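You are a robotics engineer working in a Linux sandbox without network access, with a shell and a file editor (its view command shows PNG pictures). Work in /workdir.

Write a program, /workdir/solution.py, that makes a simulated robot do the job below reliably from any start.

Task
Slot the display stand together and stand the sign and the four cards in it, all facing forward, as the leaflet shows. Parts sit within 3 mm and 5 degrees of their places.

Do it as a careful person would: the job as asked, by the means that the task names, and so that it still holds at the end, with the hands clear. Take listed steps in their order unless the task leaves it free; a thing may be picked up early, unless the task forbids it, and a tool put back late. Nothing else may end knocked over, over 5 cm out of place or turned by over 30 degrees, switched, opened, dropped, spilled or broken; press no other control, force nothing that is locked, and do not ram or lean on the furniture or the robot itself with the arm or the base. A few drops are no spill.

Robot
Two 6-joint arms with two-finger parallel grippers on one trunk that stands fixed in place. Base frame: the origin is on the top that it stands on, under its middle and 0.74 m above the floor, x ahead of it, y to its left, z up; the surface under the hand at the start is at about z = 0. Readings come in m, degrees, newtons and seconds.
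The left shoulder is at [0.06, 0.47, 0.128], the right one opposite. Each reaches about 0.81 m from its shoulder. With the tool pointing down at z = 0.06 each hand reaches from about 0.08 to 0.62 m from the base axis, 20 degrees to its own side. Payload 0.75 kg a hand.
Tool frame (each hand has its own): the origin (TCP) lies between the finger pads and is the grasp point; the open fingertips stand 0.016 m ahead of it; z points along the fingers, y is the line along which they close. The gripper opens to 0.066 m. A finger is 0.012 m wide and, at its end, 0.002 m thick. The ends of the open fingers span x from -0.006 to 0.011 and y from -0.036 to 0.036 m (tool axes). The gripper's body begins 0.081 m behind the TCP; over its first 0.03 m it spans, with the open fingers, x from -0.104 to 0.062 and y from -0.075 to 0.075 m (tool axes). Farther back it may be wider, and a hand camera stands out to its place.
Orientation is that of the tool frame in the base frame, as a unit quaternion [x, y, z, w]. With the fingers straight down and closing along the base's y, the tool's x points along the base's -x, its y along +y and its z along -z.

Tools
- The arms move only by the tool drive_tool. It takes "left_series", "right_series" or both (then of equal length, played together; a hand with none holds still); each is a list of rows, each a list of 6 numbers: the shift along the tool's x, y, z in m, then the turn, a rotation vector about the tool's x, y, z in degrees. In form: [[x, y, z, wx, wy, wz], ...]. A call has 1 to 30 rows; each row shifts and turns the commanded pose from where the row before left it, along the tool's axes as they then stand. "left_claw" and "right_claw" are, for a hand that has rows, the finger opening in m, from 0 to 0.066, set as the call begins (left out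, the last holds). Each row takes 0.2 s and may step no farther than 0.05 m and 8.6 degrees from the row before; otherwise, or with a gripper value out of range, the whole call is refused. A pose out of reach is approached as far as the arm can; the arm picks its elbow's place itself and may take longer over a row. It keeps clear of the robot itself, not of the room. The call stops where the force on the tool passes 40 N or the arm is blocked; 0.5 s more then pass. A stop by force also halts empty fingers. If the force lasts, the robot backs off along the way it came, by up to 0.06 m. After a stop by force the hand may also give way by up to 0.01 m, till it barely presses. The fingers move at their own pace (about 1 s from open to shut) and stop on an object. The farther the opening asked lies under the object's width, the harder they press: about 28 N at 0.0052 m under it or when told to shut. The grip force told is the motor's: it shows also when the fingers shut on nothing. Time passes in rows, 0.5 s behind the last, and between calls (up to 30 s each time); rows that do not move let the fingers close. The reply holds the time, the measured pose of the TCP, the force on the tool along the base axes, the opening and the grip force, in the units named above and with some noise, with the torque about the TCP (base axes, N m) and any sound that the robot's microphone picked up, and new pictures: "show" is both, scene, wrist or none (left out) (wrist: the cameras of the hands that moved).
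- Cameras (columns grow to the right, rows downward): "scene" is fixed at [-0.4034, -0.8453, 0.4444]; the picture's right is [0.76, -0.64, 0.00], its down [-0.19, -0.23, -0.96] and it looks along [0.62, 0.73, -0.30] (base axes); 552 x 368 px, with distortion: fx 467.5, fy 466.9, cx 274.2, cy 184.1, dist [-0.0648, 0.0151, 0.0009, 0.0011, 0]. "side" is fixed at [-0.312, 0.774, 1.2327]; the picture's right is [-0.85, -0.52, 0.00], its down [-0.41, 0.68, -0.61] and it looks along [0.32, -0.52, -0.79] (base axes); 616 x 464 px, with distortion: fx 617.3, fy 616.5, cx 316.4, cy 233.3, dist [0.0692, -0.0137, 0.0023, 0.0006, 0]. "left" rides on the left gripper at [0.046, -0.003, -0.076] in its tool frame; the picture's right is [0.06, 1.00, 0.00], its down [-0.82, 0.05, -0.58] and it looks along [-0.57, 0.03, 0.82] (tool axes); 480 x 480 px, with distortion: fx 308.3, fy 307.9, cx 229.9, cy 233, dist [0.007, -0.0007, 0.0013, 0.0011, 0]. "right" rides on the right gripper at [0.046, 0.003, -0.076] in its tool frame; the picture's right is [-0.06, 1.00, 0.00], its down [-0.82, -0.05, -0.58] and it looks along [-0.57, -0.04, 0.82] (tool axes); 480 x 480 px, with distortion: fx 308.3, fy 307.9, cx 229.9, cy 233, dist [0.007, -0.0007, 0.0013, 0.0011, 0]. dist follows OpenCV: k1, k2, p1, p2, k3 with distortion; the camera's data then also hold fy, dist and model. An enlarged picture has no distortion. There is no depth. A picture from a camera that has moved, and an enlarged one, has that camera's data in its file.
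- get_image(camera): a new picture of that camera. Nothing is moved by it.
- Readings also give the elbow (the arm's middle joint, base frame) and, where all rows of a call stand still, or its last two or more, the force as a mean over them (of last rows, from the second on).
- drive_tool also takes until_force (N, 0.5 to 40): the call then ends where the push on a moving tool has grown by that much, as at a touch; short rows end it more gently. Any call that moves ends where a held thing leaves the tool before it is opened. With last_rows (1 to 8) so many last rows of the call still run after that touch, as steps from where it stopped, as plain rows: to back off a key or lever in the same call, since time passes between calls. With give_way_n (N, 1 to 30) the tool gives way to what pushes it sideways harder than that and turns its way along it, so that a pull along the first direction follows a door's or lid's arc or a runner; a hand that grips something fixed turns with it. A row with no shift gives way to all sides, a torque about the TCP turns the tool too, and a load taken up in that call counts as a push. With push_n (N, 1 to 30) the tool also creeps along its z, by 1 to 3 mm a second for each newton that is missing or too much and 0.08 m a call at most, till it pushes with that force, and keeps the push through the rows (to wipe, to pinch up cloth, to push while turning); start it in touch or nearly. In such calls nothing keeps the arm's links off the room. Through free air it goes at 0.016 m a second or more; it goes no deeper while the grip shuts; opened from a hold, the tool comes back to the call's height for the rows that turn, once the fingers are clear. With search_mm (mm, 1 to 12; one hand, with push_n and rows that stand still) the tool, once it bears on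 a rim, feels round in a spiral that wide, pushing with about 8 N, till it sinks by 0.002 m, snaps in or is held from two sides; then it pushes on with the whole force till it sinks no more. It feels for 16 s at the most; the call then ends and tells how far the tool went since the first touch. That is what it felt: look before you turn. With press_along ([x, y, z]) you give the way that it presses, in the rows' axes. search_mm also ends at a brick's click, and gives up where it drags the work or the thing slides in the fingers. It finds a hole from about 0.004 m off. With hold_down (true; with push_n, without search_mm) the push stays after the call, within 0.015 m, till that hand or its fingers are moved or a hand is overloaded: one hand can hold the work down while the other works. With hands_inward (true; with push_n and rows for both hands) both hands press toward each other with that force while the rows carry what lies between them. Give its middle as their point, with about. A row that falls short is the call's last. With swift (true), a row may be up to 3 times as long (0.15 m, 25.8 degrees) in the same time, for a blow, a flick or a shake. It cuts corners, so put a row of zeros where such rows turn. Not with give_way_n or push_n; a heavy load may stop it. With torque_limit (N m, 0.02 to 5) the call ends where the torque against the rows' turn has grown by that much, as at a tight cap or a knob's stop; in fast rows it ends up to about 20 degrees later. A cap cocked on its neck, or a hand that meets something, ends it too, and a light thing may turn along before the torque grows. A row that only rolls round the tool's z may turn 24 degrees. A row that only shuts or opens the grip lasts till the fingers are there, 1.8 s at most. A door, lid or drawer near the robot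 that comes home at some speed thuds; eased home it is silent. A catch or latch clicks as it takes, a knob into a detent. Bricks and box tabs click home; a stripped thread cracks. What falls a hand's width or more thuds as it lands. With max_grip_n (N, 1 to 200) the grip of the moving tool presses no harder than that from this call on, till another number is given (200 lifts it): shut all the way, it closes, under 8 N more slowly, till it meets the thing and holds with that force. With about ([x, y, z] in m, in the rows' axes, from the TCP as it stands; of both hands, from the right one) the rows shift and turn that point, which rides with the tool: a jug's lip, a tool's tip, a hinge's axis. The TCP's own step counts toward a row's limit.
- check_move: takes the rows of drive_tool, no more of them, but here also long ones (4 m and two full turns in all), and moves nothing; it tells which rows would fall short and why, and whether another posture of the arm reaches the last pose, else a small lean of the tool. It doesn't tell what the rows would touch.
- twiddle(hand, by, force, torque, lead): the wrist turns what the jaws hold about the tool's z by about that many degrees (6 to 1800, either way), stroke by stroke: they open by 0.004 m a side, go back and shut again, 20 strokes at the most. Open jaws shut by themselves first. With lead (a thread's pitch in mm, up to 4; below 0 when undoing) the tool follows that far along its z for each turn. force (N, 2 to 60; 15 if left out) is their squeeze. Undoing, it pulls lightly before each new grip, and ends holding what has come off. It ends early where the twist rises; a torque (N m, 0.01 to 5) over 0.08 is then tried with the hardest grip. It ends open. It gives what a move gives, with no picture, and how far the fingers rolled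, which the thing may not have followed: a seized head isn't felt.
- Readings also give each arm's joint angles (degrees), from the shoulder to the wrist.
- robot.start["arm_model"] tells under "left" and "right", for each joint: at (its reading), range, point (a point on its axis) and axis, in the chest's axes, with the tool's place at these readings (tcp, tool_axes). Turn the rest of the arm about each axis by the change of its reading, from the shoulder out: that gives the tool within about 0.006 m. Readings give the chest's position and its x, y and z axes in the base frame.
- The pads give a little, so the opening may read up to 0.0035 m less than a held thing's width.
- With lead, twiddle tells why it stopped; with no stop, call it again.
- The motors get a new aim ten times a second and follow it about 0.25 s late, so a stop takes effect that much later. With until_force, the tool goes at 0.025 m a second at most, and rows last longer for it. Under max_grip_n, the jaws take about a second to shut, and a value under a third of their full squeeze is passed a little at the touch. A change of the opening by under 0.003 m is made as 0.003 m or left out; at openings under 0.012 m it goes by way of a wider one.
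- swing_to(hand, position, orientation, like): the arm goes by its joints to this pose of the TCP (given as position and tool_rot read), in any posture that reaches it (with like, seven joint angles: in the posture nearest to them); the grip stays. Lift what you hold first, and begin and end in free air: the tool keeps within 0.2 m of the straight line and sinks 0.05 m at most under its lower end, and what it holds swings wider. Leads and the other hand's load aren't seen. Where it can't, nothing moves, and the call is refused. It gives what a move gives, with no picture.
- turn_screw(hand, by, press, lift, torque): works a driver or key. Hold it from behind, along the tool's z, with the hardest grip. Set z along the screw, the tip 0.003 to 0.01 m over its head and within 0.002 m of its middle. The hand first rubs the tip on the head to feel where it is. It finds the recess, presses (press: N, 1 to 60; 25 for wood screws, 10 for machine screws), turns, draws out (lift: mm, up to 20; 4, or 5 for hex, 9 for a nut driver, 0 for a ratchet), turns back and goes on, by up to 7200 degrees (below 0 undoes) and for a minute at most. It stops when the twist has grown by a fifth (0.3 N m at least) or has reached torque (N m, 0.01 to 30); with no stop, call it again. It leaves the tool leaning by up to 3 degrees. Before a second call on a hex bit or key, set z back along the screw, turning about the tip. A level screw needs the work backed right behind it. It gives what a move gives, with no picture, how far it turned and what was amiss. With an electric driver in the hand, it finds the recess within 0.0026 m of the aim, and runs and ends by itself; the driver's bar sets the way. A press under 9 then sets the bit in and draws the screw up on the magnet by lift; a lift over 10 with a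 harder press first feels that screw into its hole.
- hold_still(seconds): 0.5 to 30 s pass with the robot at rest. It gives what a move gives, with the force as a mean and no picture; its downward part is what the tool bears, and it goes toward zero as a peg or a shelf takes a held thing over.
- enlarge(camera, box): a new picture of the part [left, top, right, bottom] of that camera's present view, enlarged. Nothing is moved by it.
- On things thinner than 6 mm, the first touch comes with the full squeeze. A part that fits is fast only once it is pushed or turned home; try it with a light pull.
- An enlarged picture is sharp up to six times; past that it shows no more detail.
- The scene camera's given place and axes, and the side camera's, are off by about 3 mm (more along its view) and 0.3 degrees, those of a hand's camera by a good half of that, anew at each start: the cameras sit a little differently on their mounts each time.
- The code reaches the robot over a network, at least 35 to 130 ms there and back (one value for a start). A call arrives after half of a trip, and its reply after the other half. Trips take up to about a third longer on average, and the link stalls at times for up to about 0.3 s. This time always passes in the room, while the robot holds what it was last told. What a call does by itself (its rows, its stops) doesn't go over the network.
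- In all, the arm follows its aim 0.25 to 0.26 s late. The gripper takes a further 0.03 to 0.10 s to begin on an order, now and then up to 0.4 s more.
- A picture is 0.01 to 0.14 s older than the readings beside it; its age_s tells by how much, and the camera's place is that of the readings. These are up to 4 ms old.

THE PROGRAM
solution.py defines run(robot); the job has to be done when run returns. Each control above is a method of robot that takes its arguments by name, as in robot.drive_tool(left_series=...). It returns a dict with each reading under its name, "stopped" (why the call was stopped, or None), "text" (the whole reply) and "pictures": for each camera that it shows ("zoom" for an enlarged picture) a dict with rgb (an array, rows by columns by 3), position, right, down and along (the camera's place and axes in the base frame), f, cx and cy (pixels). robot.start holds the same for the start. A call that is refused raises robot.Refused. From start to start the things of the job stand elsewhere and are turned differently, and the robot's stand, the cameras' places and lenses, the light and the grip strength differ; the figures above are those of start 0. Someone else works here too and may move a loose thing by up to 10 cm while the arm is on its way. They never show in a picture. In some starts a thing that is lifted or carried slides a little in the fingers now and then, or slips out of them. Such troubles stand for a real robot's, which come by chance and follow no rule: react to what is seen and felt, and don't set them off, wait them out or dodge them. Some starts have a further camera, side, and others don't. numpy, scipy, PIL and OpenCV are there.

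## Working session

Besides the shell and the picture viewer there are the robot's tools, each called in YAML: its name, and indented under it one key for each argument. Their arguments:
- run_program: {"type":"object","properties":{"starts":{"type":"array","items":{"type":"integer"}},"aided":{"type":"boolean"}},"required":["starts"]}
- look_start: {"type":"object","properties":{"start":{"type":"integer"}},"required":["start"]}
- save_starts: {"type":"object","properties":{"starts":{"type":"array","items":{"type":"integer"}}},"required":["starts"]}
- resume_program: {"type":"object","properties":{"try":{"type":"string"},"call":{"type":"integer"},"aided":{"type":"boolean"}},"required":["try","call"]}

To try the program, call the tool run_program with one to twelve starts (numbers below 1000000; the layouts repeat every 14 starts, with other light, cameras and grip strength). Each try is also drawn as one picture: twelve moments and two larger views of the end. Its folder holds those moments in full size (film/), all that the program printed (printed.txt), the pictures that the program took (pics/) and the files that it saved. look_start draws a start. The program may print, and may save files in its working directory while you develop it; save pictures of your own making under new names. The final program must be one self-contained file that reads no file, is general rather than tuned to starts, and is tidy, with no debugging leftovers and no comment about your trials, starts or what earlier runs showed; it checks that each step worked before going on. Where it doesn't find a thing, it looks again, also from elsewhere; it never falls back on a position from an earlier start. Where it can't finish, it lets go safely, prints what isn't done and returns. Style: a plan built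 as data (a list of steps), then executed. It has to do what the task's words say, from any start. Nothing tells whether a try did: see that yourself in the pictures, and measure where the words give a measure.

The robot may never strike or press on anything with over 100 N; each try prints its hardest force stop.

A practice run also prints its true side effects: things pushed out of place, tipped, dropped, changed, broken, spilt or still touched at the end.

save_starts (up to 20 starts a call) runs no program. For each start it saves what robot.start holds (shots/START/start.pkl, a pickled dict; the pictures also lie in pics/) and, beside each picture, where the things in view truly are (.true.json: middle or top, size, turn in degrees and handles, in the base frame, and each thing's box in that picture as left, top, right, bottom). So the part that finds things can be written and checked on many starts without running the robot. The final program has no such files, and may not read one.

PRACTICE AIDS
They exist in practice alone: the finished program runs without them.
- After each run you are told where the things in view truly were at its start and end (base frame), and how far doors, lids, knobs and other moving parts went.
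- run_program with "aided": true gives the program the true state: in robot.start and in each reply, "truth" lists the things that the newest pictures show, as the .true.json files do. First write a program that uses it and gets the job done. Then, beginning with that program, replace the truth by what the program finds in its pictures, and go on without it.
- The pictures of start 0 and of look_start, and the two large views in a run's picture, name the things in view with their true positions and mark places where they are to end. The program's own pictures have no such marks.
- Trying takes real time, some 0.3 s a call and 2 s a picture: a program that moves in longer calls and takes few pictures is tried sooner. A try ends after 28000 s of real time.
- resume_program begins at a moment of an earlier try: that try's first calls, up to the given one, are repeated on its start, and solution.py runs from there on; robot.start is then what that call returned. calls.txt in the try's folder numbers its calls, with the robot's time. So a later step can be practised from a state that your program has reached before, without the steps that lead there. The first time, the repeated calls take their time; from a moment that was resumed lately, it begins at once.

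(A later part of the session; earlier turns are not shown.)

```bash
cd /workdir && ls -R src tools scratch | head -50 && cat src/a_geom.py && cat src/b_parts.py
```

```text
scratch:
e1.py
e2.py
e3.py
err10.pkl
err3.pkl
f1.py
f2.py
f3.py
f4.py
m.png
m1.py
m2.png
side0.png
side1.png

src:
a_geom.py
b_parts.py
c_vision.py

tools:
calib.py
dump.py
exlib.py
mont.py
viz.py
import cv2
import numpy as np
from scipy.spatial.transform import Rotation

MM = 0.001
DEG = np.pi / 180


# ---------------------------------------------------------------- poses

def rigid(shift=(0, 0, 0), turn=(0, 0, 0)):
    """Pose from a shift (m) and a rotation vector (rad)."""
    pose = np.eye(4)
    pose[:3, :3] = cv2.Rodrigues(np.array(turn, float))[0]
    pose[:3, 3] = shift
    return pose


def inverse(pose):
    back = np.eye(4)
    back[:3, :3] = pose[:3, :3].T
    back[:3, 3] = -pose[:3, :3].T @ pose[:3, 3]
    return back


def twist(pose):
    """Shift and rotation vector of a pose, as six numbers."""
    return np.r_[pose[:3, 3], Rotation.from_matrix(pose[:3, :3]).as_rotvec()]


def moved(pose, step):
    """The pose after a step (shift and turn) along its own axes."""
    return pose @ rigid(step[:3], step[3:])


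def apply(pose, points):
    return np.asarray(points, float) @ pose[:3, :3].T + pose[:3, 3]


def heading(pose):
    return np.arctan2(pose[1, 0], pose[0, 0])


def flat(x, y, z=0.0, yaw=0.0):
    return rigid((x, y, z), (0, 0, yaw))


def spread(x, y, z, rx, ry, rz):
    """Standard deviations of a pose, given in mm and degrees."""
    return np.array([x * MM, y * MM, z * MM, rx * DEG, ry * DEG, rz * DEG])


class Frame:
    """A pose that rides on another one, and perhaps has a shape."""

    def __init__(self, parent, local, shape=None, name=""):
        self.parent, self.local, self.shape, self.name = parent, local, shape, name

    @property
    def pose(self):
        return self.local if self.parent is None else self.parent.pose @ self.local

    def rides_on(self, other):
        return self is other or (self.parent is not None and self.parent.rides_on(other))

    def attach(self, parent):
        pose = self.pose
        self.parent = parent
        self.local = pose if parent is None else inverse(parent.pose) @ pose


# ---------------------------------------------------------------- shapes

class Shape:
    """Points along a body's edges, and boxes inside it that hide what lies behind. Built in mm."""

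    def __init__(self):
        self.rows, self.boxes = [], []

    def edge(self, a, b, face, other, hollow=False):
        a, b = np.array(a, float), np.array(b, float)
        length = np.linalg.norm(b - a)
        count = int(np.ceil(length / 1.0)) | 1
        number = self.rows[-1][-1] + 1 if self.rows else 0
        for t in (np.arange(count) + 0.5) / count:
            self.rows.append([*(a + t * (b - a)) * MM, *(b - a) / length, *face, *other,
                              min(t, 1 - t) * length * MM, length / count * MM, hollow, number])

    def prism(self, outline, half, axis):
        """An anticlockwise outline (across, up), drawn out along the x (0) or y (1) axis."""
        def lift(point, depth):
            return (depth, point[0], point[1]) if axis == 0 else (point[0], depth, point[1])
        outline = np.array(outline, float)
        runs = np.roll(outline, -1, axis=0) - outline
        normals = runs[:, ::-1] * [1, -1] / np.linalg.norm(runs, axis=1)[:, None]
        for i, corner in enumerate(outline):
            for side in (-1, 1):
                self.edge(lift(corner, side * half), lift(corner + runs[i], side * half),
                          lift(normals[i], 0), lift((0, 0), side))
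            self.edge(lift(corner, -half), lift(corner, half), lift(normals[i], 0),
                      lift(normals[i - 1], 0), normals[i - 1] @ runs[i] > 0)

    def slot(self, x, y, half_x, half_y, top, bevel, depth):
        """A bevelled slot in a top face; the half sizes are those of its mouth."""
        corners = np.array([(-1, -1), (1, -1), (1, 1), (-1, 1), (-1, -1)], float)
        for a, b in zip(corners, corners[1:]):
            inward = -(a + b) / 2
            slope = np.r_[inward * depth, bevel] / np.hypot(depth, bevel)
            for inset, z, other in ((0, top, (0, 0, 1)), (bevel, top - depth, slope)):
                size = np.array([half_x, half_y]) - inset
                self.edge((*(a * size + (x, y)), z), (*(b * size + (x, y)), z), slope, other)

    def box(self, low, high):
        self.boxes.append((np.array(low) * MM, np.array(high) * MM))

    def done(self):
        rows = np.array(self.rows, float).reshape(-1, 16)
        self.points, self.runs, self.face, self.other = (rows[:, i:i + 3] for i in (0, 3, 6, 9))
        self.room, self.pitch, self.hollow, self.number = rows[:, 12], rows[:, 13], rows[:, 14] > 0, rows[:, 15].astype(int)
        self.boxes = np.array(self.boxes, float).reshape(-1, 2, 3)
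        return self


def plinth_shape(slot_y=60, slot_l=46.65, slot_w=4.45, bevel=1.2, depth=1.8, slot_x=0):
    shape = Shape()
    shape.prism([(-100, 0), (100, 0), (100, 20), (-100, 20)], 70, 0)
    for y in (-slot_y, slot_y):
        shape.slot(slot_x, y, slot_l, slot_w, 20, bevel, depth)
    shape.box((-69.5, -99.5, 0), (69.5, 99.5, 17.5))
    return shape.done()


def ledge_shape(w=12.55, h=21.9, slot_y=41, slot_l=38.85, slot_w=2.45, bevel=1.2, depth=1.8, notch_y=60, notch_w=3.4, notch_h=4.8):
    shape = Shape()
    notches = [(y + dy, z) for y in (-notch_y, notch_y) for dy, z in ((-notch_w, 0), (-notch_w, notch_h), (notch_w, notch_h), (notch_w, 0))]
    shape.prism([(-90, 0), *notches, (90, 0), (90, h), (-90, h)], w, 0)
    for y in (-slot_y, slot_y):
        shape.slot(0, y, slot_w, slot_l, h, bevel, depth)
    shape.box((-12, -89.5, 4.5), (12, 89.5, 19.5))
    return shape.done()


def cheek_shape(pitch=44, seat=13, z1=12, rise=30, top=80, c=1.5, half=3, tab=45, tabd=11.5, tabc=1.5, end=66):
    shape = Shape()
    horn = top - z1 - 2 * rise
    def cap(a, b, z):
        return [(a, z - c), (a - c, z), (b + c, z), (b, z - c)]
    outline = [(-end, 0), (-tab, 0), (-tab, tabc - tabd), (tabc - tab, -tabd), (tab - tabc, -tabd), (tab, tabc - tabd), (tab, 0), (end, 0)]
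    outline += cap(end, pitch + seat, top)
    for k in (2, 1, 0):
        x, z = (k - 1) * pitch, z1 + k * rise
        outline += [(x + seat, z), (x - seat, z)] + cap(x - seat, max(x - pitch + seat, -end), z + horn)
        shape.box((x - seat, -2.8, 0.2), (end - 0.3, 2.8, z - 0.3))
        shape.box((max(x - pitch + seat, -end) + 0.3, -2.8, 0.2), (x - seat - 0.3, 2.8, z + horn - c))
    shape.prism(outline, half, 1)
    return shape.done()
```

```bash
cd /workdir && cat src/c_vision.py && cat tools/exlib.py && cat tools/viz.py
```

```text
# ---------------------------------------------------------------- fitting shapes to pictures

class Shot:
    """One picture, without distortion, and the frame of the camera that took it."""

    def __init__(self, picture, camera):
        self.camera, self.f = camera, picture["f"]
        self.centre = np.array([picture["cx"], picture["cy"]])
        rgb = np.ascontiguousarray(picture["rgb"])
        if picture.get("dist") is not None:
            lens = np.array([[self.f, 0, picture["cx"]], [0, picture.get("fy", self.f), picture["cy"]], [0, 0, 1]])
            plain = lens.copy()
            plain[1, 1] = self.f
            maps = cv2.initUndistortRectifyMap(lens, np.array(picture["dist"], float), None, plain,
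                                               rgb.shape[1::-1], cv2.CV_32FC1)
            rgb = cv2.remap(rgb, *maps, cv2.INTER_CUBIC, borderMode=cv2.BORDER_REPLICATE)
        self.rgb = rgb
        self.size = np.array(rgb.shape[1::-1])
        self.smooth = cv2.GaussianBlur(rgb.astype(np.float32), (0, 0), 0.8)

    def pixels(self, points):
        """Where points, given in the camera's frame, lie in the picture."""
        return points[..., :2] / np.maximum(points[..., 2:], 1e-3) * self.f + self.centre

    def project(self, points):
        return self.pixels(apply(inverse(self.camera.pose), points))

    def inside(self, pixels, border=0):
        return np.all((pixels >= border) & (pixels <= self.size - 1 - border), axis=-1)

    def colours(self, pixels):
        grid = np.float32(pixels).reshape(len(pixels), -1, 2)
        found = cv2.remap(self.smooth, grid, None, cv2.INTER_LINEAR, borderMode=cv2.BORDER_REPLICATE)
        return found.reshape(*pixels.shape[:-1], 3)


def hidden(eye, points, bodies):
    """Which of the points one of the bodies hides from the eye."""
    covered = np.zeros(len(points), bool)
    for body in bodies:
        back = inverse(body.pose)
        start = apply(back, eye)
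        rays = apply(back, points) - start
        rays[np.abs(rays) < 1e-9] = 1e-9
        cuts = (body.shape.boxes[:, :, None, :] - start) / rays
        enter, leave = cuts.min(axis=1).max(axis=2), cuts.max(axis=1).min(axis=2)
        covered |= np.any((enter < leave) & (enter < 1) & (leave > 0), axis=0)
    return covered


def visible_edges(shot, body, scene, spacing, anywhere=False):
    """Evenly spaced points on those edges of the body that the picture should show."""
    shape = body.shape
    to_camera = inverse(shot.camera.pose) @ body.pose
    points = apply(to_camera, shape.points)
    runs = shape.runs @ to_camera[:3, :3].T
    pixels = shot.pixels(points)
    depth = np.maximum(points[:, 2:], 1e-3)
    flow = (runs[:, :2] - points[:, :2] * runs[:, 2:] / depth) * shot.f / depth
    scale = np.linalg.norm(flow, axis=1) + 1e-9
    sight = inverse(to_camera)[:3, 3] - shape.points
    sight /= np.linalg.norm(sight, axis=1)[:, None]
    facing = np.stack([np.sum(sight * shape.face, 1), np.sum(sight * shape.other, 1)])
    shown = np.where(shape.hollow, facing.min(axis=0), facing.max(axis=0)) > 0.005
    shown &= (points[:, 2] > 0.02) & shot.inside(pixels, -60 if anywhere else 4) & (shape.room * scale > 2.0)
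    index = np.flatnonzero(shown)
    if len(index):
        bins = np.cumsum(shape.pitch[index] * scale[index]) // spacing * 1000 + shape.number[index]
        first = np.flatnonzero(np.r_[True, np.diff(bins) != 0])
        index = index[(first + np.r_[first[1:], len(index)] - 1) // 2]
        index = index[~hidden(shot.camera.pose[:3, 3], apply(body.pose, shape.points[index]), scene)]
    along = flow[index] / scale[index, None]
    return dict(index=index, points=points[index], pixels=pixels[index], along=along,
                normal=along[:, ::-1] * [1, -1],
                half=np.minimum(shape.room[index] * scale[index] - 1, spacing / 2))


def edge_candidates(shot, edges, reach, keep=4):
    """Offsets (pixels) and strengths (0 to 1) of the clearest edges across each model point."""
    radius = int(np.ceil(reach.max())) + 3
    across = np.arange(-radius, radius + 1.0)
    line = edges["pixels"][:, None] + across[None, :, None] * edges["normal"][:, None]
    side = np.linspace(-1, 1, 7)[None, :, None] * (edges["half"][:, None] * edges["along"])[:, None]
    profile = shot.colours(line[:, :, None] + side[:, None]).mean(axis=2)
    slope = (profile[:, 3:-1] - profile[:, 1:-3]) * 0.3 + (profile[:, 4:] - profile[:, :-4]) * 0.1
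    contrast = np.linalg.norm(slope, axis=2) / (profile[:, 2:-2].mean(axis=2) + 60)
    before, here, after = contrast[:, :-2], contrast[:, 1:-1], contrast[:, 2:]
    offsets = across[3:-3] + 0.5 * (before - after) / np.minimum(before - 2 * here + after, -1e-9)
    peak = (here > before) & (here >= after) & (np.abs(offsets) <= reach[:, None]) & shot.inside(line[:, 3:-3], 2)
    here = np.where(peak, here, 0)
    nearby = cv2.dilate(np.float32(here), np.ones((1, 9), np.uint8))
    strength = here ** 2 / (here ** 2 + EDGE_CONTRAST ** 2) * np.minimum(1, 3 * here / (nearby + 1e-9))
    best = np.argsort(-strength, axis=1)[:, :keep]
    strength = np.take_along_axis(strength, best, 1)
    return np.where(strength > 0, np.take_along_axis(offsets, best, 1), 1e4), strength


EDGE_CONTRAST = 0.025


class Fit:
    """Moves the free frames until the bodies' edges lie on the edges in the pictures.

    `free` gives each frame that may move the spread of its pose, along its own axes.
    """

    def __init__(self, shots, bodies, free, scene):
        self.shots, self.bodies, self.scene = shots, bodies, scene
        self.frames = list(free)
        self.sigma = np.concatenate([free[frame] for frame in self.frames])
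        self.origin = [frame.local.copy() for frame in self.frames]
        self.state = np.zeros(len(self.sigma))
        self.cover = np.eye(len(self.sigma))
        self.support, self.seen, self.score = {}, {}, 0.0

    def place(self, state):
        self.state = state
        for frame, origin, step in zip(self.frames, self.origin, (state * self.sigma).reshape(-1, 6)):
            frame.local = moved(origin, step)

    def slopes(self, shot, body, edges):
        """How far each edge point moves across its edge for a unit step of each unknown."""
        points, normal = edges["points"], edges["normal"]
        pull = np.c_[normal, -np.sum(normal * points[:, :2], 1) / points[:, 2]] * shot.f / points[:, 2:]
        columns = np.zeros((len(points), len(self.frames), 6))
        for i, frame in enumerate(self.frames):
            sign = body.rides_on(frame) - shot.camera.rides_on(frame)
            if sign:
                back = inverse(frame.pose) @ shot.camera.pose
                local_pull = sign * pull @ back[:3, :3].T
                columns[:, i] = np.c_[local_pull, np.cross(apply(back, points), local_pull)]
        return columns.reshape(len(points), -1) * self.sigma

    def measure(self, shots, cover, spacing):
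        found = []
        for shot in shots:
            for number, body in enumerate(self.bodies):
                edges = visible_edges(shot, body, self.scene, spacing)
                if len(edges["index"]) == 0:
                    continue
                slopes = self.slopes(shot, body, edges)
                noise = np.hypot(0.6, 0.12 * MM * shot.f / edges["points"][:, 2])
                doubt = np.sqrt(np.sum(slopes @ cover * slopes, 1))
                offsets, strength = edge_candidates(shot, edges, np.clip(2.5 * doubt + 3 * noise, 4, 60))
                line = body.shape.number[edges["index"]]
                share = np.bincount(line)[line] ** -0.4
                found.append((slopes, offsets, strength, noise, share, np.full(len(line), number)))
        return [np.concatenate(column) for column in zip(*found)]

    def round(self, shots, cover, starts, spacing):
        """Looks for edges as far off as `cover` allows, and takes the best of several descents."""
        found = self.measure(shots, cover, spacing)
        if not found:
            self.support, self.seen, self.score = dict.fromkeys(self.bodies, 0.0), dict.fromkeys(self.bodies, 0), 0.0
            return
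        slopes, offsets, strength, noise, share, owner = found
        unit = np.eye(len(self.state))
        steps = np.random.default_rng(0).standard_normal((starts, len(unit))) @ np.linalg.cholesky(cover).T
        steps[0] = 0
        doubt = np.sqrt(np.sum(slopes @ cover * slopes, 1))
        for slack in (0.5, 0.4, 0.3, 0.22, 0.16, 0.11, 0.07, 0.04, 0.02, 0, 0, 0):
            width = np.hypot(noise, slack * doubt)
            miss = offsets - (steps @ slopes.T)[:, :, None]
            liking = strength * np.exp(-0.25 * (miss / width[:, None]) ** 2)
            total = liking.sum(axis=2) + 1e-12
            miss = np.sum(liking * miss, axis=2) / total
            weight = total / (total + 0.3) * share / width ** 2
            normal = (slopes.T * weight[:, None, :]) @ slopes + unit
            gradient = (weight * miss) @ slopes - (self.state + steps)
            steps = steps + np.linalg.solve(normal, gradient[:, :, None])[:, :, 0]
        match = liking.max(axis=2)
        scores = 2 * match @ share - 0.5 * np.sum((self.state + steps) ** 2, axis=1)
        best = int(np.argmax(scores))
        self.place(self.state + steps[best])
        self.cover, self.score = np.linalg.inv(normal[best]), scores[best]
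        for number, body in enumerate(self.bodies):
            mine = owner == number
            self.seen[body] = int(mine.sum())
            self.support[body] = float(match[best, mine].mean()) if mine.any() else 0.0

    def run(self, starts=40, shots=None):
        shots = shots or self.shots
        unit = np.eye(len(self.state))
        self.round(shots, unit, starts, 16)
        self.round(shots, 9 * self.cover + 0.05 * unit, max(1, starts // 3), 14)
        self.round(shots, 4 * self.cover + 0.001 * unit, 1, 12)
        return self


def edge_maps(shot, tolerance):
    """For eight directions, how near each pixel is to an edge that runs that way."""
    image = cv2.GaussianBlur(shot.smooth, (0, 0), 0.8)
    dx, dy = (cv2.Sobel(image, -1, *order, scale=1 / 8) for order in ((1, 0), (0, 1)))
    xx, yy, xy = np.sum(dx * dx, 2), np.sum(dy * dy, 2), np.sum(dx * dy, 2)
    contrast = (xx + yy) / (image.mean(axis=2) + 60) ** 2
    strength = contrast / (contrast + (1.3 * EDGE_CONTRAST) ** 2)
    angle = 0.5 * np.arctan2(2 * xy, xx - yy)
    disc = cv2.getStructuringElement(cv2.MORPH_ELLIPSE, (int(tolerance) | 1,) * 2)
    maps = []
    for k in range(8):
        layer = cv2.blur(np.float32(strength * np.cos(angle - k * np.pi / 8) ** 16), (3, 3))
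        maps.append(cv2.GaussianBlur(cv2.dilate(layer, disc), (0, 0), tolerance / 3))
    maps = np.array(maps)
    return maps - 0.7 * maps.mean(axis=0)


def guesses(shot, bodies, frame, sigma, scene, count=20000, keep=8):
    """The likeliest poses of the frame, from a wide random search over one picture."""
    points, bins, weights = [], [], []
    for body in bodies:
        edges = visible_edges(shot, body, scene, 14, anywhere=True)
        line = body.shape.number[edges["index"]]
        points.append(apply(inverse(frame.pose) @ body.pose, body.shape.points[edges["index"]]))
        bins.append(np.arctan2(edges["normal"][:, 1], edges["normal"][:, 0]))
        weights.append(np.bincount(line)[line] ** -0.3 if len(line) else np.zeros(0))
    points, bins, weights = np.concatenate(points), np.concatenate(bins), np.concatenate(weights)
    if len(points) < 10:
        return [frame.local]
    random = np.random.default_rng(1)
    chosen = random.permutation(len(points))[:160]
    points, bins, weights = points[chosen], bins[chosen], weights[chosen]
    to_camera = inverse(shot.camera.pose) @ frame.pose
    sign = -1 if shot.camera.rides_on(frame) else 1

    def view(states):
        steps = states * sigma
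        turns = Rotation.from_rotvec(sign * steps[:, 3:]).as_matrix()
        shifts = steps[:, :3] if sign > 0 else -np.einsum("nij,nj->ni", turns, steps[:, :3])
        turns, shifts = np.float32(to_camera[:3, :3] @ turns), np.float32(apply(to_camera, shifts))
        return shot.pixels(np.float32(points) @ turns.transpose(0, 2, 1) + shifts[:, None])

    def rate(states, maps):
        scores = []
        for part in np.array_split(states, len(states) // 4000 + 1):
            pixels = view(part)
            roll = sign * (part * sigma)[:, 3:] @ to_camera[2, :3]
            layer = np.rint((bins + roll[:, None]) * 8 / np.pi).astype(int) % 8
            u, v = np.moveaxis(np.clip(pixels + 0.5, 0, shot.size - 1).astype(int), 2, 0)
            found = np.where(shot.inside(pixels), maps[layer, v, u], 0.1)
            scores.append(found @ weights / weights.sum() - 0.002 * np.sum(part ** 2, 1))
        return np.concatenate(scores)

    def distinct(states, scores, number, gap):
        order = np.argsort(-scores)[:40 * number]
        pixels, kept = view(states[order]), []
        for i in range(len(order)):
            if not kept or np.linalg.norm(pixels[kept] - pixels[i], axis=2).mean(axis=1).min() > gap:
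                kept.append(i)
                if len(kept) == number:
                    break
        return states[order[kept]]

    coarse, fine = edge_maps(shot, 13), edge_maps(shot, 5)
    states = random.standard_normal((count, 6)) * 1.2
    states[0] = 0
    states = distinct(states, rate(states, coarse), 5 * keep, 8)
    effect = np.sqrt(np.mean(np.sum((view(0.01 * np.eye(6)) - view(np.zeros((1, 6)))) ** 2, 2), 1)) / 0.01
    for maps, step in ((coarse, 6), (coarse, 4), (fine, 3), (fine, 2), (fine, 1.5)):
        trials = states[:, None] + random.standard_normal((len(states), 50, 6)) * np.minimum(step / (effect + 1e-6), 0.5)
        trials[:, 0] = states
        scores = rate(trials.reshape(-1, 6), maps).reshape(len(states), -1)
        states, scores = trials[np.arange(len(states)), scores.argmax(axis=1)], scores.max(axis=1)
    return [moved(frame.local, state * sigma) for state in distinct(states, scores, keep, 5)]


def search(shot, bodies, frame, sigma, free, scene, count=20000):
    """Fits the picture from each guess at the frame's pose, and keeps the best."""
    before = {other: other.local for other in (frame, *free)}
    best = None
    for guess in guesses(shot, bodies, frame, sigma, scene, count):
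        for other, local in before.items():
            other.local = local
        frame.local = guess
        fit = Fit([shot], bodies, free, scene).run(8)
        if best is None or fit.score > best.score:
            best = fit
    best.place(best.state)
    return best
import numpy as np, cv2, pickle, time
from scipy.spatial.transform import Rotation as Rot
np.set_printoptions(precision=4,suppress=True,linewidth=200)
def T_of(p,q):
    T=np.eye(4); T[:3,:3]=Rot.from_quat(q).as_matrix(); T[:3,3]=p; return T
DOWN=np.diag([-1.,1,-1])
def pose(p,yaw=0,pitch=0,roll=0):
    T=np.eye(4); T[:3,:3]=Rot.from_euler('ZYX',[yaw,pitch,roll],degrees=True).as_matrix()@DOWN; T[:3,3]=p; return T
def diff(A,B):
    return np.r_[(B[:3,3]-A[:3,3])*1000, Rot.from_matrix(B[:3,:3]@A[:3,:3].T).as_rotvec(degrees=True)]
class Ex:
    def __init__(s,robot):
        s.r=robot; s.last=robot.start; s.log=[]; s.n=0
        s.cmd={h:s.meas(h) for h in('left','right')}
    def meas(s,h): return T_of(s.last[h+'_position'],s.last[h+'_tool_rot'])
    def call(s,name,**k):
        r=getattr(s.r,name)(**k); s.n+=1
        if 'left_position' in r or 'right_position' in r:
            s.last={**s.last,**r}
        s.log.append((s.n,name,k,{a:b for a,b in r.items() if a!='pictures'},{c:{a:b for a,b in p.items() if a!='rgb'} for c,p in (r.get('pictures') or {}).items()},{h:v.copy() for h,v in s.cmd.items()}))
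        return r
    def rows(s,A,B,step=0.03,ang=6):
        rv=Rot.from_matrix(A[:3,:3].T@B[:3,:3]).as_rotvec(); d=B[:3,3]-A[:3,3]
        n=int(max(1,np.ceil(np.linalg.norm(d)/step),np.ceil(np.degrees(np.linalg.norm(rv))/ang)))
        out=[]
        for i in range(n):
            R=A[:3,:3]@Rot.from_rotvec(rv*i/n).as_matrix()
            out.append([float(v) for v in np.r_[R.T@d/n,np.degrees(rv)/n]])
        return out
    def go(s,h,B,step=0.03,ang=6,quiet=False,**k):
        rows=s.rows(s.cmd[h],B,step,ang); s.cmd[h]=B.copy()
        for i in range(0,len(rows),30):
            r=s.call('drive_tool',**{h+'_series':rows[i:i+30]},**k)
        if not quiet: print(s.n,h,'to',B[:3,3],'err',np.round(diff(B,s.meas(h)),2),'F',r[h+'_ft_force'],'w',r[h+'_grip_width'],r['stopped'])
        return r
    def save(s): pickle.dump(s.log,open('log.pkl','wb'))
def proj(p,X):
    R=np.array([p['right'],p['down'],p['along']]); c=(np.asarray(X,float)-p['position'])@R.T
    return c[...,:2]/c[...,2:]*p['f']+[p['cx'],p['cy']]
def zoom(e,cam,c,half):
    c=np.clip(c,half,480-half)
    return e.call('enlarge',camera=cam,box=[int(c[0]-half),int(c[1]-half),int(c[0]+half),int(c[1]+half)])
def zoom180(e,cam,c,half): return zoom(e,cam,479-np.array(c),half)
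import json,glob
from PIL import Image
np.set_printoptions(precision=3,suppress=True,linewidth=200)
def loadpic(run,n):
    f=glob.glob(f'{run}/pics/{n:03d}_*.json')[0]; j=json.load(open(f)); j['rgb']=np.array(Image.open(f[:-4]+'png').convert('RGB')); return j
def campose(p):
    T=np.eye(4); R=np.array([p['right'],p['down'],p['along']]).T; u,_,v=np.linalg.svd(R); T[:3,:3]=u@v; T[:3,3]=p['position']; return T
def draw(shot,bodies,scene,sc=1,rot=True):
    im=cv2.resize(shot.rgb,None,fx=sc,fy=sc,interpolation=cv2.INTER_CUBIC) if sc!=1 else shot.rgb.copy()
    for b in bodies:
        e=visible_edges(shot,b,scene,8)
        if not len(e['index']): continue
        o,s=edge_candidates(shot,e,np.full(len(e['index']),4.))
        noise=np.hypot(0.6, 0.12e-3 * shot.f / e["points"][:, 2])
        m=(s*np.exp(-0.25*(o/noise[:,None])**2)).max(1)
        for u,mm in zip(e['pixels'],m):
            cv2.circle(im,tuple(np.int32(np.round(((u+0.5)*sc-0.5)*16))),14,(0,255,0) if mm>0.4 else (255,0,0),-1,cv2.LINE_AA,4)
    return im[::-1,::-1] if rot else im
def sheet(ims,cols,out):
    h=max(i.shape[0] for i in ims); w=max(i.shape[1] for i in ims); rows=(len(ims)+cols-1)//cols
    W=np.zeros((h*rows,w*cols,3),np.uint8)
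    for k,i in enumerate(ims): W[(k//cols)*h:(k//cols)*h+i.shape[0],(k%cols)*w:(k%cols)*w+i.shape[1]]=i
    Image.fromarray(W).save(out)
def show6(t): return np.r_[t[:3]*1000,t[3:]/DEG].round(2)
def group(run,ns,e,parent=None):
    T=campose(loadpic(run,ns[-1])); cam=Frame(parent,moved(T,spread(*e)))
    return cam,[Shot(loadpic(run,n),Frame(cam,inverse(T)@campose(loadpic(run,n)))) for n in ns]
```

```bash
cd /workdir && cat scratch/f4.py && cat scratch/e3.py && ls runs runs/* | head -60 && cat shots/0/pics/*left*.true.json | head -c 5000
```

```text
for f in ('src/a_geom.py','tools/viz.py'): exec(open(f).read())
import pickle,sys
from scipy.optimize import least_squares
def T_of(p,q):
    T=np.eye(4); T[:3,:3]=Rotation.from_quat(q).as_matrix(); T[:3,3]=p; return T
J6=[0,1,3,4,5,6]
def fk(m,q):
    T=np.eye(4); ax=[]
    for j,a in zip(J6,q):
        p=np.array(m['point'][j]); w=np.array(m['axis'][j]); w/=np.linalg.norm(w)
        ax.append((apply(T,p),T[:3,:3]@w))
        R=rigid((0,0,0),w*(a-m['at'][j]*DEG)); R[:3,3]=p-R[:3,:3]@p; T=T@R
    T0=np.eye(4); u,_,v=np.linalg.svd(np.array(m['tool_axes']).T); T0[:3,:3]=u@v; T0[:3,3]=m['tcp']
    T=T@T0
    J=np.array([np.r_[T[:3,:3].T@np.cross(w,T[:3,3]-p),T[:3,:3].T@w] for p,w in ax]).T
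    T[2,3]+=.128
    return T,J
for S in (3,10):
    out=pickle.load(open(f'scratch/err{S}.pkl','rb')); st=pickle.load(open(f'shots/{S}/start.pkl','rb'))
    for h in('left','right'):
        m=st['arm_model'][h]; O=[o for o in out if o[1]==h]
        M=[inverse(T_of(o[4][h+'_position'],o[4][h+'_tool_rot']))@o[2] for o in O]
        mount=moved(M[0],np.mean([twist(inverse(M[0])@x) for x in M],0)); print(h,'mount',mount[:3].ravel(), np.std([show6(twist(inverse(mount)@x)) for x in M],0))
        Q=[np.array(o[4][h+'_joint angles'])[J6]*DEG for o in O]
        print('fk err',np.abs([show6(twist(inverse(fk(m,q)[0])@o[2]@inverse(mount))) for q,o in zip(Q,O)]).max(0))
        sel=list(range(len(O)))
        if h=='left':
            sel=sel[:4]+sel[-6:]
            if S==3:
              for k in range(3,len(O)-6):
                o=O[k]; rd=o[2]@inverse(mount); tr=o[3]@inverse(mount); J=fk(m,Q[k])[1]
                if k==3: rd0,tr0,c0=rd,tr,o[5]
                print(k,'cmd',(o[5]-c0)[:3,3]*1000,'read',((rd-rd0)[:3,3]*1000).round(1),'true-read',((tr-tr0-rd+rd0)[:3,3]*1000).round(2),show6(twist(inverse(rd)@tr)-twist(inverse(rd0)@tr0))[3:],'off',(np.linalg.solve(J,twist(inverse(rd)@o[5]))/DEG).round(2))
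        def res(x,n):
            r=[]
            for k in sel:
                o=O[k]; rd=o[2]@inverse(mount); q=Q[k]; T,J=fk(m,q)
                dq=x[:6].copy()
                if n>0:
                    g=T[:3,:3].T@[0,0,-1]; dq[1:5]+=x[12:16]*(J[:3].T@g)[1:5]/.3
                pred=rd@inverse(T)@fk(m,q+dq)[0]@mount@rigid(x[6:9]*.1,x[9:12]*.01)
                r.append(show6x(twist(inverse(pred)@flat(x[16]*.1,x[17]*.1,0,x[18]*.1)@o[3]))*[1,1,1,3,3,3])
            return np.r_[np.ravel(r),x[6:]*30]
        show6x=lambda t: np.r_[t[:3]*1000,t[3:]/DEG]
        for n in (0,1):
            R=least_squares(res,np.zeros(19),args=(n,)); print(S,h,n,'dq',R.x[:6]/DEG,'mount',R.x[6:9]*100,'sag',R.x[12:16]/DEG,'rms',np.sqrt(np.mean(R.fun[:6*len(sel)].reshape(-1,6)**2,0))/[1,1,1,3,3,3])
def run(robot):
    e=Ex(robot); L='left'; R='right'
    def still(h,n=4,show='wrist'):
        e.call('drive_tool',**{h+'_series':[[0]*6]*n},show=show)
    def visit(h,p,yaw=0,pitch=0,roll=0):
        e.go(h,pose(p,yaw,pitch,roll),step=0.045,ang=8,quiet=True); still(h)
    e.go(L,pose([0.25,0.4,0.25]),quiet=True)
    visit(L,[0.09,0.0+0.03,0.24])
    visit(L,[0.11,0.06,0.12])
    visit(L,[0.17,0.13,0.24],-90)
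    visit(L,[0.17,0.06,0.10],-90)
    for ax,st in((0,.001),(1,.002),(2,.002)):
        for sg in(1,1,1,1,1,1,1,-1,-1,-1,-1,-1,-1,-1):
            B=e.cmd[L].copy(); B[ax,3]+=st*sg*(2 if ax==0 else 1); e.go(L,B,quiet=True); still(L,2)
    for sg in(1,1,1,1,1,-1,-1,-1,-1,-1):
        B=e.cmd[L].copy(); B[:3,:3]=B[:3,:3]@Rot.from_rotvec([0,0,0.7*sg],degrees=True).as_matrix(); e.go(L,B,quiet=True); still(L,2)
    e.call('hold_still',seconds=10); still(L,1)
    visit(L,[0.17,0.2,0.2],-90,-20)
    visit(L,[0.06,0.28,0.2],-90)
    visit(L,[0.04,0.26,0.08],-90)
    visit(L,[0.0,0.24,0.2],0)
    visit(L,[0.12,0.24,0.16],0)
    visit(L,[0.12,0.15,0.2],60)
    e.go(L,pose([0.25,0.35,0.25]),quiet=True)
    e.go(R,pose([0.25,-0.3,0.28]),quiet=True)
    visit(R,[0.09,-0.03,0.24])
    visit(R,[0.11,-0.06,0.12])
    visit(R,[0.17,-0.1,0.24],90)
    visit(R,[0.17,-0.04,0.10],90)
    visit(R,[0.17,-0.1,0.24],90)
    visit(R,[0.17,-0.22,0.22],90,-20)
    visit(R,[0.3,-0.15,0.22],135,-20)
    visit(R,[0.08,-0.15,0.25],45)
    e.save()
runs:
002_start1
003_start1
004_start0
004_start10
004_start11
004_start12
004_start2
004_start3
004_start4
004_start5
004_start6
004_start7
004_start8
004_start9
005_start3
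006_start3
007_start10
007_start3

runs/002_start1:
pics

runs/003_start1:
calls.txt
film
film.png
pics
printed.txt
solution.py

runs/004_start0:
calls.txt
film
film.png
pics
printed.txt
solution.py

runs/004_start10:
calls.txt
film
film.png
pics
printed.txt
solution.py

runs/004_start11:
calls.txt
film
film.png
pics
printed.txt
solution.py

runs/004_start12:
calls.txt
film
film.png
pics
{"time_s": 0.0, "things": [{"name": "oak plinth", "centre": [0.183, -0.013, 0.01], "size": [0.2, 0.14, 0.02], "yaw": -104.0, "tilt": 0, "foot_top_z": [0.0, 0.02]}, {"name": "stepped cheek", "centre": [0.191, 0.271, 0.054], "size": [0.006, 0.132, 0.092], "yaw": -87.0, "tilt": 0, "foot_top_z": [0.009, 0.1]}, {"name": "stepped cheek", "centre": [0.195, 0.201, 0.054], "size": [0.006, 0.132, 0.092], "yaw": -87.0, "tilt": 0, "foot_top_z": [0.009, 0.1]}, {"name": "slotted ledge", "centre": [-0.019, 0.23, 0.019], "size": [0.18, 0.025, 0.022], "yaw": -86.0, "tilt": 0, "foot_top_z": [0.008, 0.03]}, {"name": "slotted ledge", "centre": [0.037, 0.228, 0.019], "size": [0.18, 0.025, 0.022], "yaw": -89.0, "tilt": 0, "foot_top_z": [0.008, 0.03]}, {"name": "slotted ledge", "centre": [0.093, 0.227, 0.019], "size": [0.18, 0.025, 0.022], "yaw": -86.0, "tilt": 0, "foot_top_z": [0.008, 0.03]}, {"name": "green stall card", "centre": [0.077, -0.311, 0.061], "size": [0.074, 0.002, 0.105], "yaw": -96.0, "tilt": 2, "foot_top_z": [0.008, 0.113]}, {"name": "pink stall card", "centre": [0.019, -0.198, 0.061], "size": [0.074, 0.002, 0.105], "yaw": -96.0, "tilt": 2, "foot_top_z": [0.008, 0.113]}, {"name": "purple stall card", "centre": [0.008, -0.304, 0.061], "size": [0.074, 0.002, 0.105], "yaw": -96.0, "tilt": 2, "foot_top_z": [0.008, 0.113]}, {"name": "yellow stall card", "centre": [0.089, -0.206, 0.061], "size": [0.074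, 0.002, 0.105], "yaw": -96.0, "tilt": 2, "foot_top_z": [0.008, 0.113]}, {"name": "stall sign", "centre": [0.156, -0.267, 0.069], "size": [0.17, 0.002, 0.122], "yaw": -96.0, "tilt": 1, "foot_top_z": [0.008, 0.13]}, {"name": "letter i type block", "centre": [0.377, 0.495, 0.02], "size": [0.013, 0.034, 0.023], "yaw": -98.0, "tilt": 0, "foot_top_z": [0.008, 0.031], "box": [247, 26, 276, 84]}, {"name": "letter b type block", "centre": [0.377, 0.429, 0.02], "size": [0.024, 0.034, 0.023], "yaw": -96.0, "tilt": 0, "foot_top_z": [0.008, 0.031], "box": [150, 27, 189, 87]}, {"name": "brass wedge", "centre": [0.441, 0.495, 0.018], "size": [0.015, 0.034, 0.021], "yaw": -95.0, "tilt": 0, "foot_top_z": [0.008, 0.029], "box": [247, 116, 270, 163]}, {"name": "letter m type block", "centre": [0.313, 0.495, 0.02], "size": [0.035, 0.034, 0.023], "yaw": -87.0, "tilt": 0, "foot_top_z": [0.008, 0.031]}, {"name": "letter a type block", "centre": [0.313, 0.429, 0.02], "size": [0.03, 0.034, 0.023], "yaw": -93.0, "tilt": 0, "foot_top_z": [0.008, 0.031]}]}
```

View /workdir/start0/pics/000_side.png

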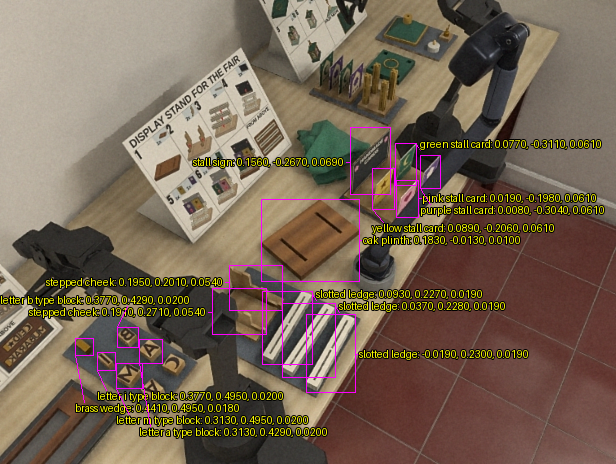

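```bash
cd /workdir && cat tools/mont.py && ls runs/005_start3/pics | head -80 | tr '\n' ' ' ; ls runs/006_start3/pics | tr '\n' ' '; cat runs/006_start3/calls.txt | cut -c1-150 | head -70; cat scratch/e2.py
```

```text
import sys
from PIL import Image, ImageDraw
import os
out=sys.argv[1]; cols=int(sys.argv[2]); fs=sys.argv[3:]
rot=os.environ.get('ROT'); sc=float(os.environ.get('SC',1))
ims=[Image.open(f).convert('RGB') for f in fs]
if rot: ims=[i.rotate(180) for i in ims]
ims=[i.resize((int(i.width*sc),int(i.height*sc)),Image.LANCZOS) for i in ims]
w=max(i.width for i in ims);h=max(i.height for i in ims)
rows=(len(ims)+cols-1)//cols
W=Image.new('RGB',(w*cols,h*rows))
for k,im in enumerate(ims):
    W.paste(im,((k%cols)*w,(k//cols)*h))
    ImageDraw.Draw(W).text(((k%cols)*w+3,(k//cols)*h+3),os.path.basename(fs[k]),fill=(255,255,0))
W.save(out)
000_left.json 000_left.png 000_right.json 000_right.png 000_scene.json 000_scene.png 000_side.json 000_side.png 004_left.json 004_left.png 048_left.json 048_left.png 049_left.json 049_left.png 050_left.json 050_left.png 054_left.json 054_left.png 056_left.json 056_left.png 058_left.json 058_left.png 060_left.json 060_left.png 061_left.json 061_left.png 000_left.json 000_left.png 000_right.json 000_right.png 000_scene.json 000_scene.png 000_side.json 000_side.png 005_left.json 005_left.png 006_zoom.json 006_zoom.png 007_zoom.json 007_zoom.png 008_zoom.json 008_zoom.png 009_zoom.json 009_zoom.png 010_zoom.json 010_zoom.png 015_left.json 015_left.png 017_zoom.json 017_zoom.png 018_zoom.json 018_zoom.png 019_zoom.json 019_zoom.png 020_zoom.json 020_zoom.png 023_left.json 023_left.png 025_zoom.json 025_zoom.png 026_zoom.json 026_zoom.png 027_zoom.json 027_zoom.png 028_left.json 028_left.png 029_zoom.json 029_zoom.png 030_zoom.json 030_zoom.png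 034_left.json 034_left.png 035_zoom.json 035_zoom.png 039_right.json 039_right.png 040_zoom.json 040_zoom.png 041_right.json 041_right.png 043_zoom.json 043_zoom.png 045_right.json 045_right.png 048_right.json 048_right.png 1 1.4 s drive_tool
2 3.8 s drive_tool
3 6.0 s drive_tool
4 8.1 s drive_tool
5 8.2 s enlarge
6 8.3 s enlarge
7 8.4 s enlarge
8 8.4 s enlarge
9 8.5 s enlarge
10 9.7 s drive_tool
11 13.3 s drive_tool
12 17.1 s drive_tool
13 18.5 s drive_tool
14 18.6 s enlarge
15 18.6 s enlarge
16 18.7 s enlarge
17 18.8 s enlarge
18 20.2 s drive_tool
19 22.4 s drive_tool
20 23.6 s drive_tool
21 23.7 s enlarge
22 23.8 s enlarge
23 23.8 s enlarge
24 27.4 s drive_tool
25 27.5 s enlarge
26 27.6 s enlarge
27 30.0 s drive_tool
28 32.0 s drive_tool
29 33.6 s drive_tool
30 33.7 s enlarge
31 35.3 s drive_tool
32 37.4 s drive_tool
33 39.4 s drive_tool
34 39.5 s enlarge
35 40.7 s drive_tool
36 40.9 s enlarge
37 42.5 s drive_tool
38 46.3 s drive_tool
39 49.9 s drive_tool
40 53.5 s drive_tool
def run(robot):
    e=Ex(robot); L='left'; R='right'
    e.go(L,pose([0.3,0.4,0.25]))
    e.go(L,pose([0.12,0.24,0.2]))
    e.go(L,pose([0.16,0.17,0.17],yaw=45))
    e.go(L,pose([0.2,0.12,0.12],yaw=90),show='wrist')
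    zoom180(e,L,(240,190),120)
    zoom180(e,L,(285,160),55)
    zoom180(e,L,(200,205),50)
    zoom180(e,L,(160,175),50)
    zoom180(e,L,(55,305),50)
    e.go(L,pose([0.2,0.12,0.2],yaw=90))
    e.go(L,pose([0.2,0.2,0.2],yaw=0))
    e.go(L,pose([0.05,0.28,0.2],yaw=-90))
    e.go(L,pose([0.05,0.28,0.1],yaw=-90),show='wrist')
    zoom180(e,L,(250,290),160)
    zoom180(e,L,(210,405),45)
    zoom180(e,L,(200,255),40)
    zoom180(e,L,(420,380),50)
    e.go(L,pose([0.05,0.28,0.2],yaw=-90))
    e.go(L,pose([0.17,0.1,0.2],yaw=-90))
    e.go(L,pose([0.17,0.06,0.12],yaw=-90),show='wrist')
    zoom180(e,L,(270,290),160)
    zoom180(e,L,(210,345),40)
    zoom180(e,L,(325,330),40)
    e.go(L,pose([0.14,0.0,0.15],yaw=0),show='wrist')
    zoom180(e,L,(172,400),40)
    zoom180(e,L,(175,300),40)
    e.go(L,pose([0.14,0.24,0.2],yaw=0))
    e.go(L,pose([-0.06,0.24,0.2],yaw=0))
    e.go(L,pose([-0.08,0.24,0.07],yaw=0),show='wrist')
    zoom180(e,L,(240,250),140)
    e.go(L,pose([-0.06,0.24,0.2],yaw=0))
    # right
    e.go(R,pose([0.2,-0.3,0.27]))
    e.go(R,pose([0.0,-0.25,0.27]),show='wrist')
    zoom180(e,R,(240,330),140)
    e.go(R,pose([-0.05,-0.25,0.2]),show='wrist')
    zoom180(e,R,(240,280),140)
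    e.go(R,pose([0.08,-0.25,0.25]))
    e.go(R,pose([0.08,-0.3,0.22],yaw=90),show='wrist')
    e.go(R,pose([0.08,-0.2,0.25],yaw=0))
    e.go(R,pose([0.08,-0.2,0.22],yaw=-90),show='wrist')
    e.save()
```

```bash
cd /workdir && ROT=1 python3 tools/mont.py scratch/m.png 3 runs/006_start3/pics/{039_right,040_zoom,041_right,043_zoom,045_right,048_right}.png
```

```text
(no output)
```

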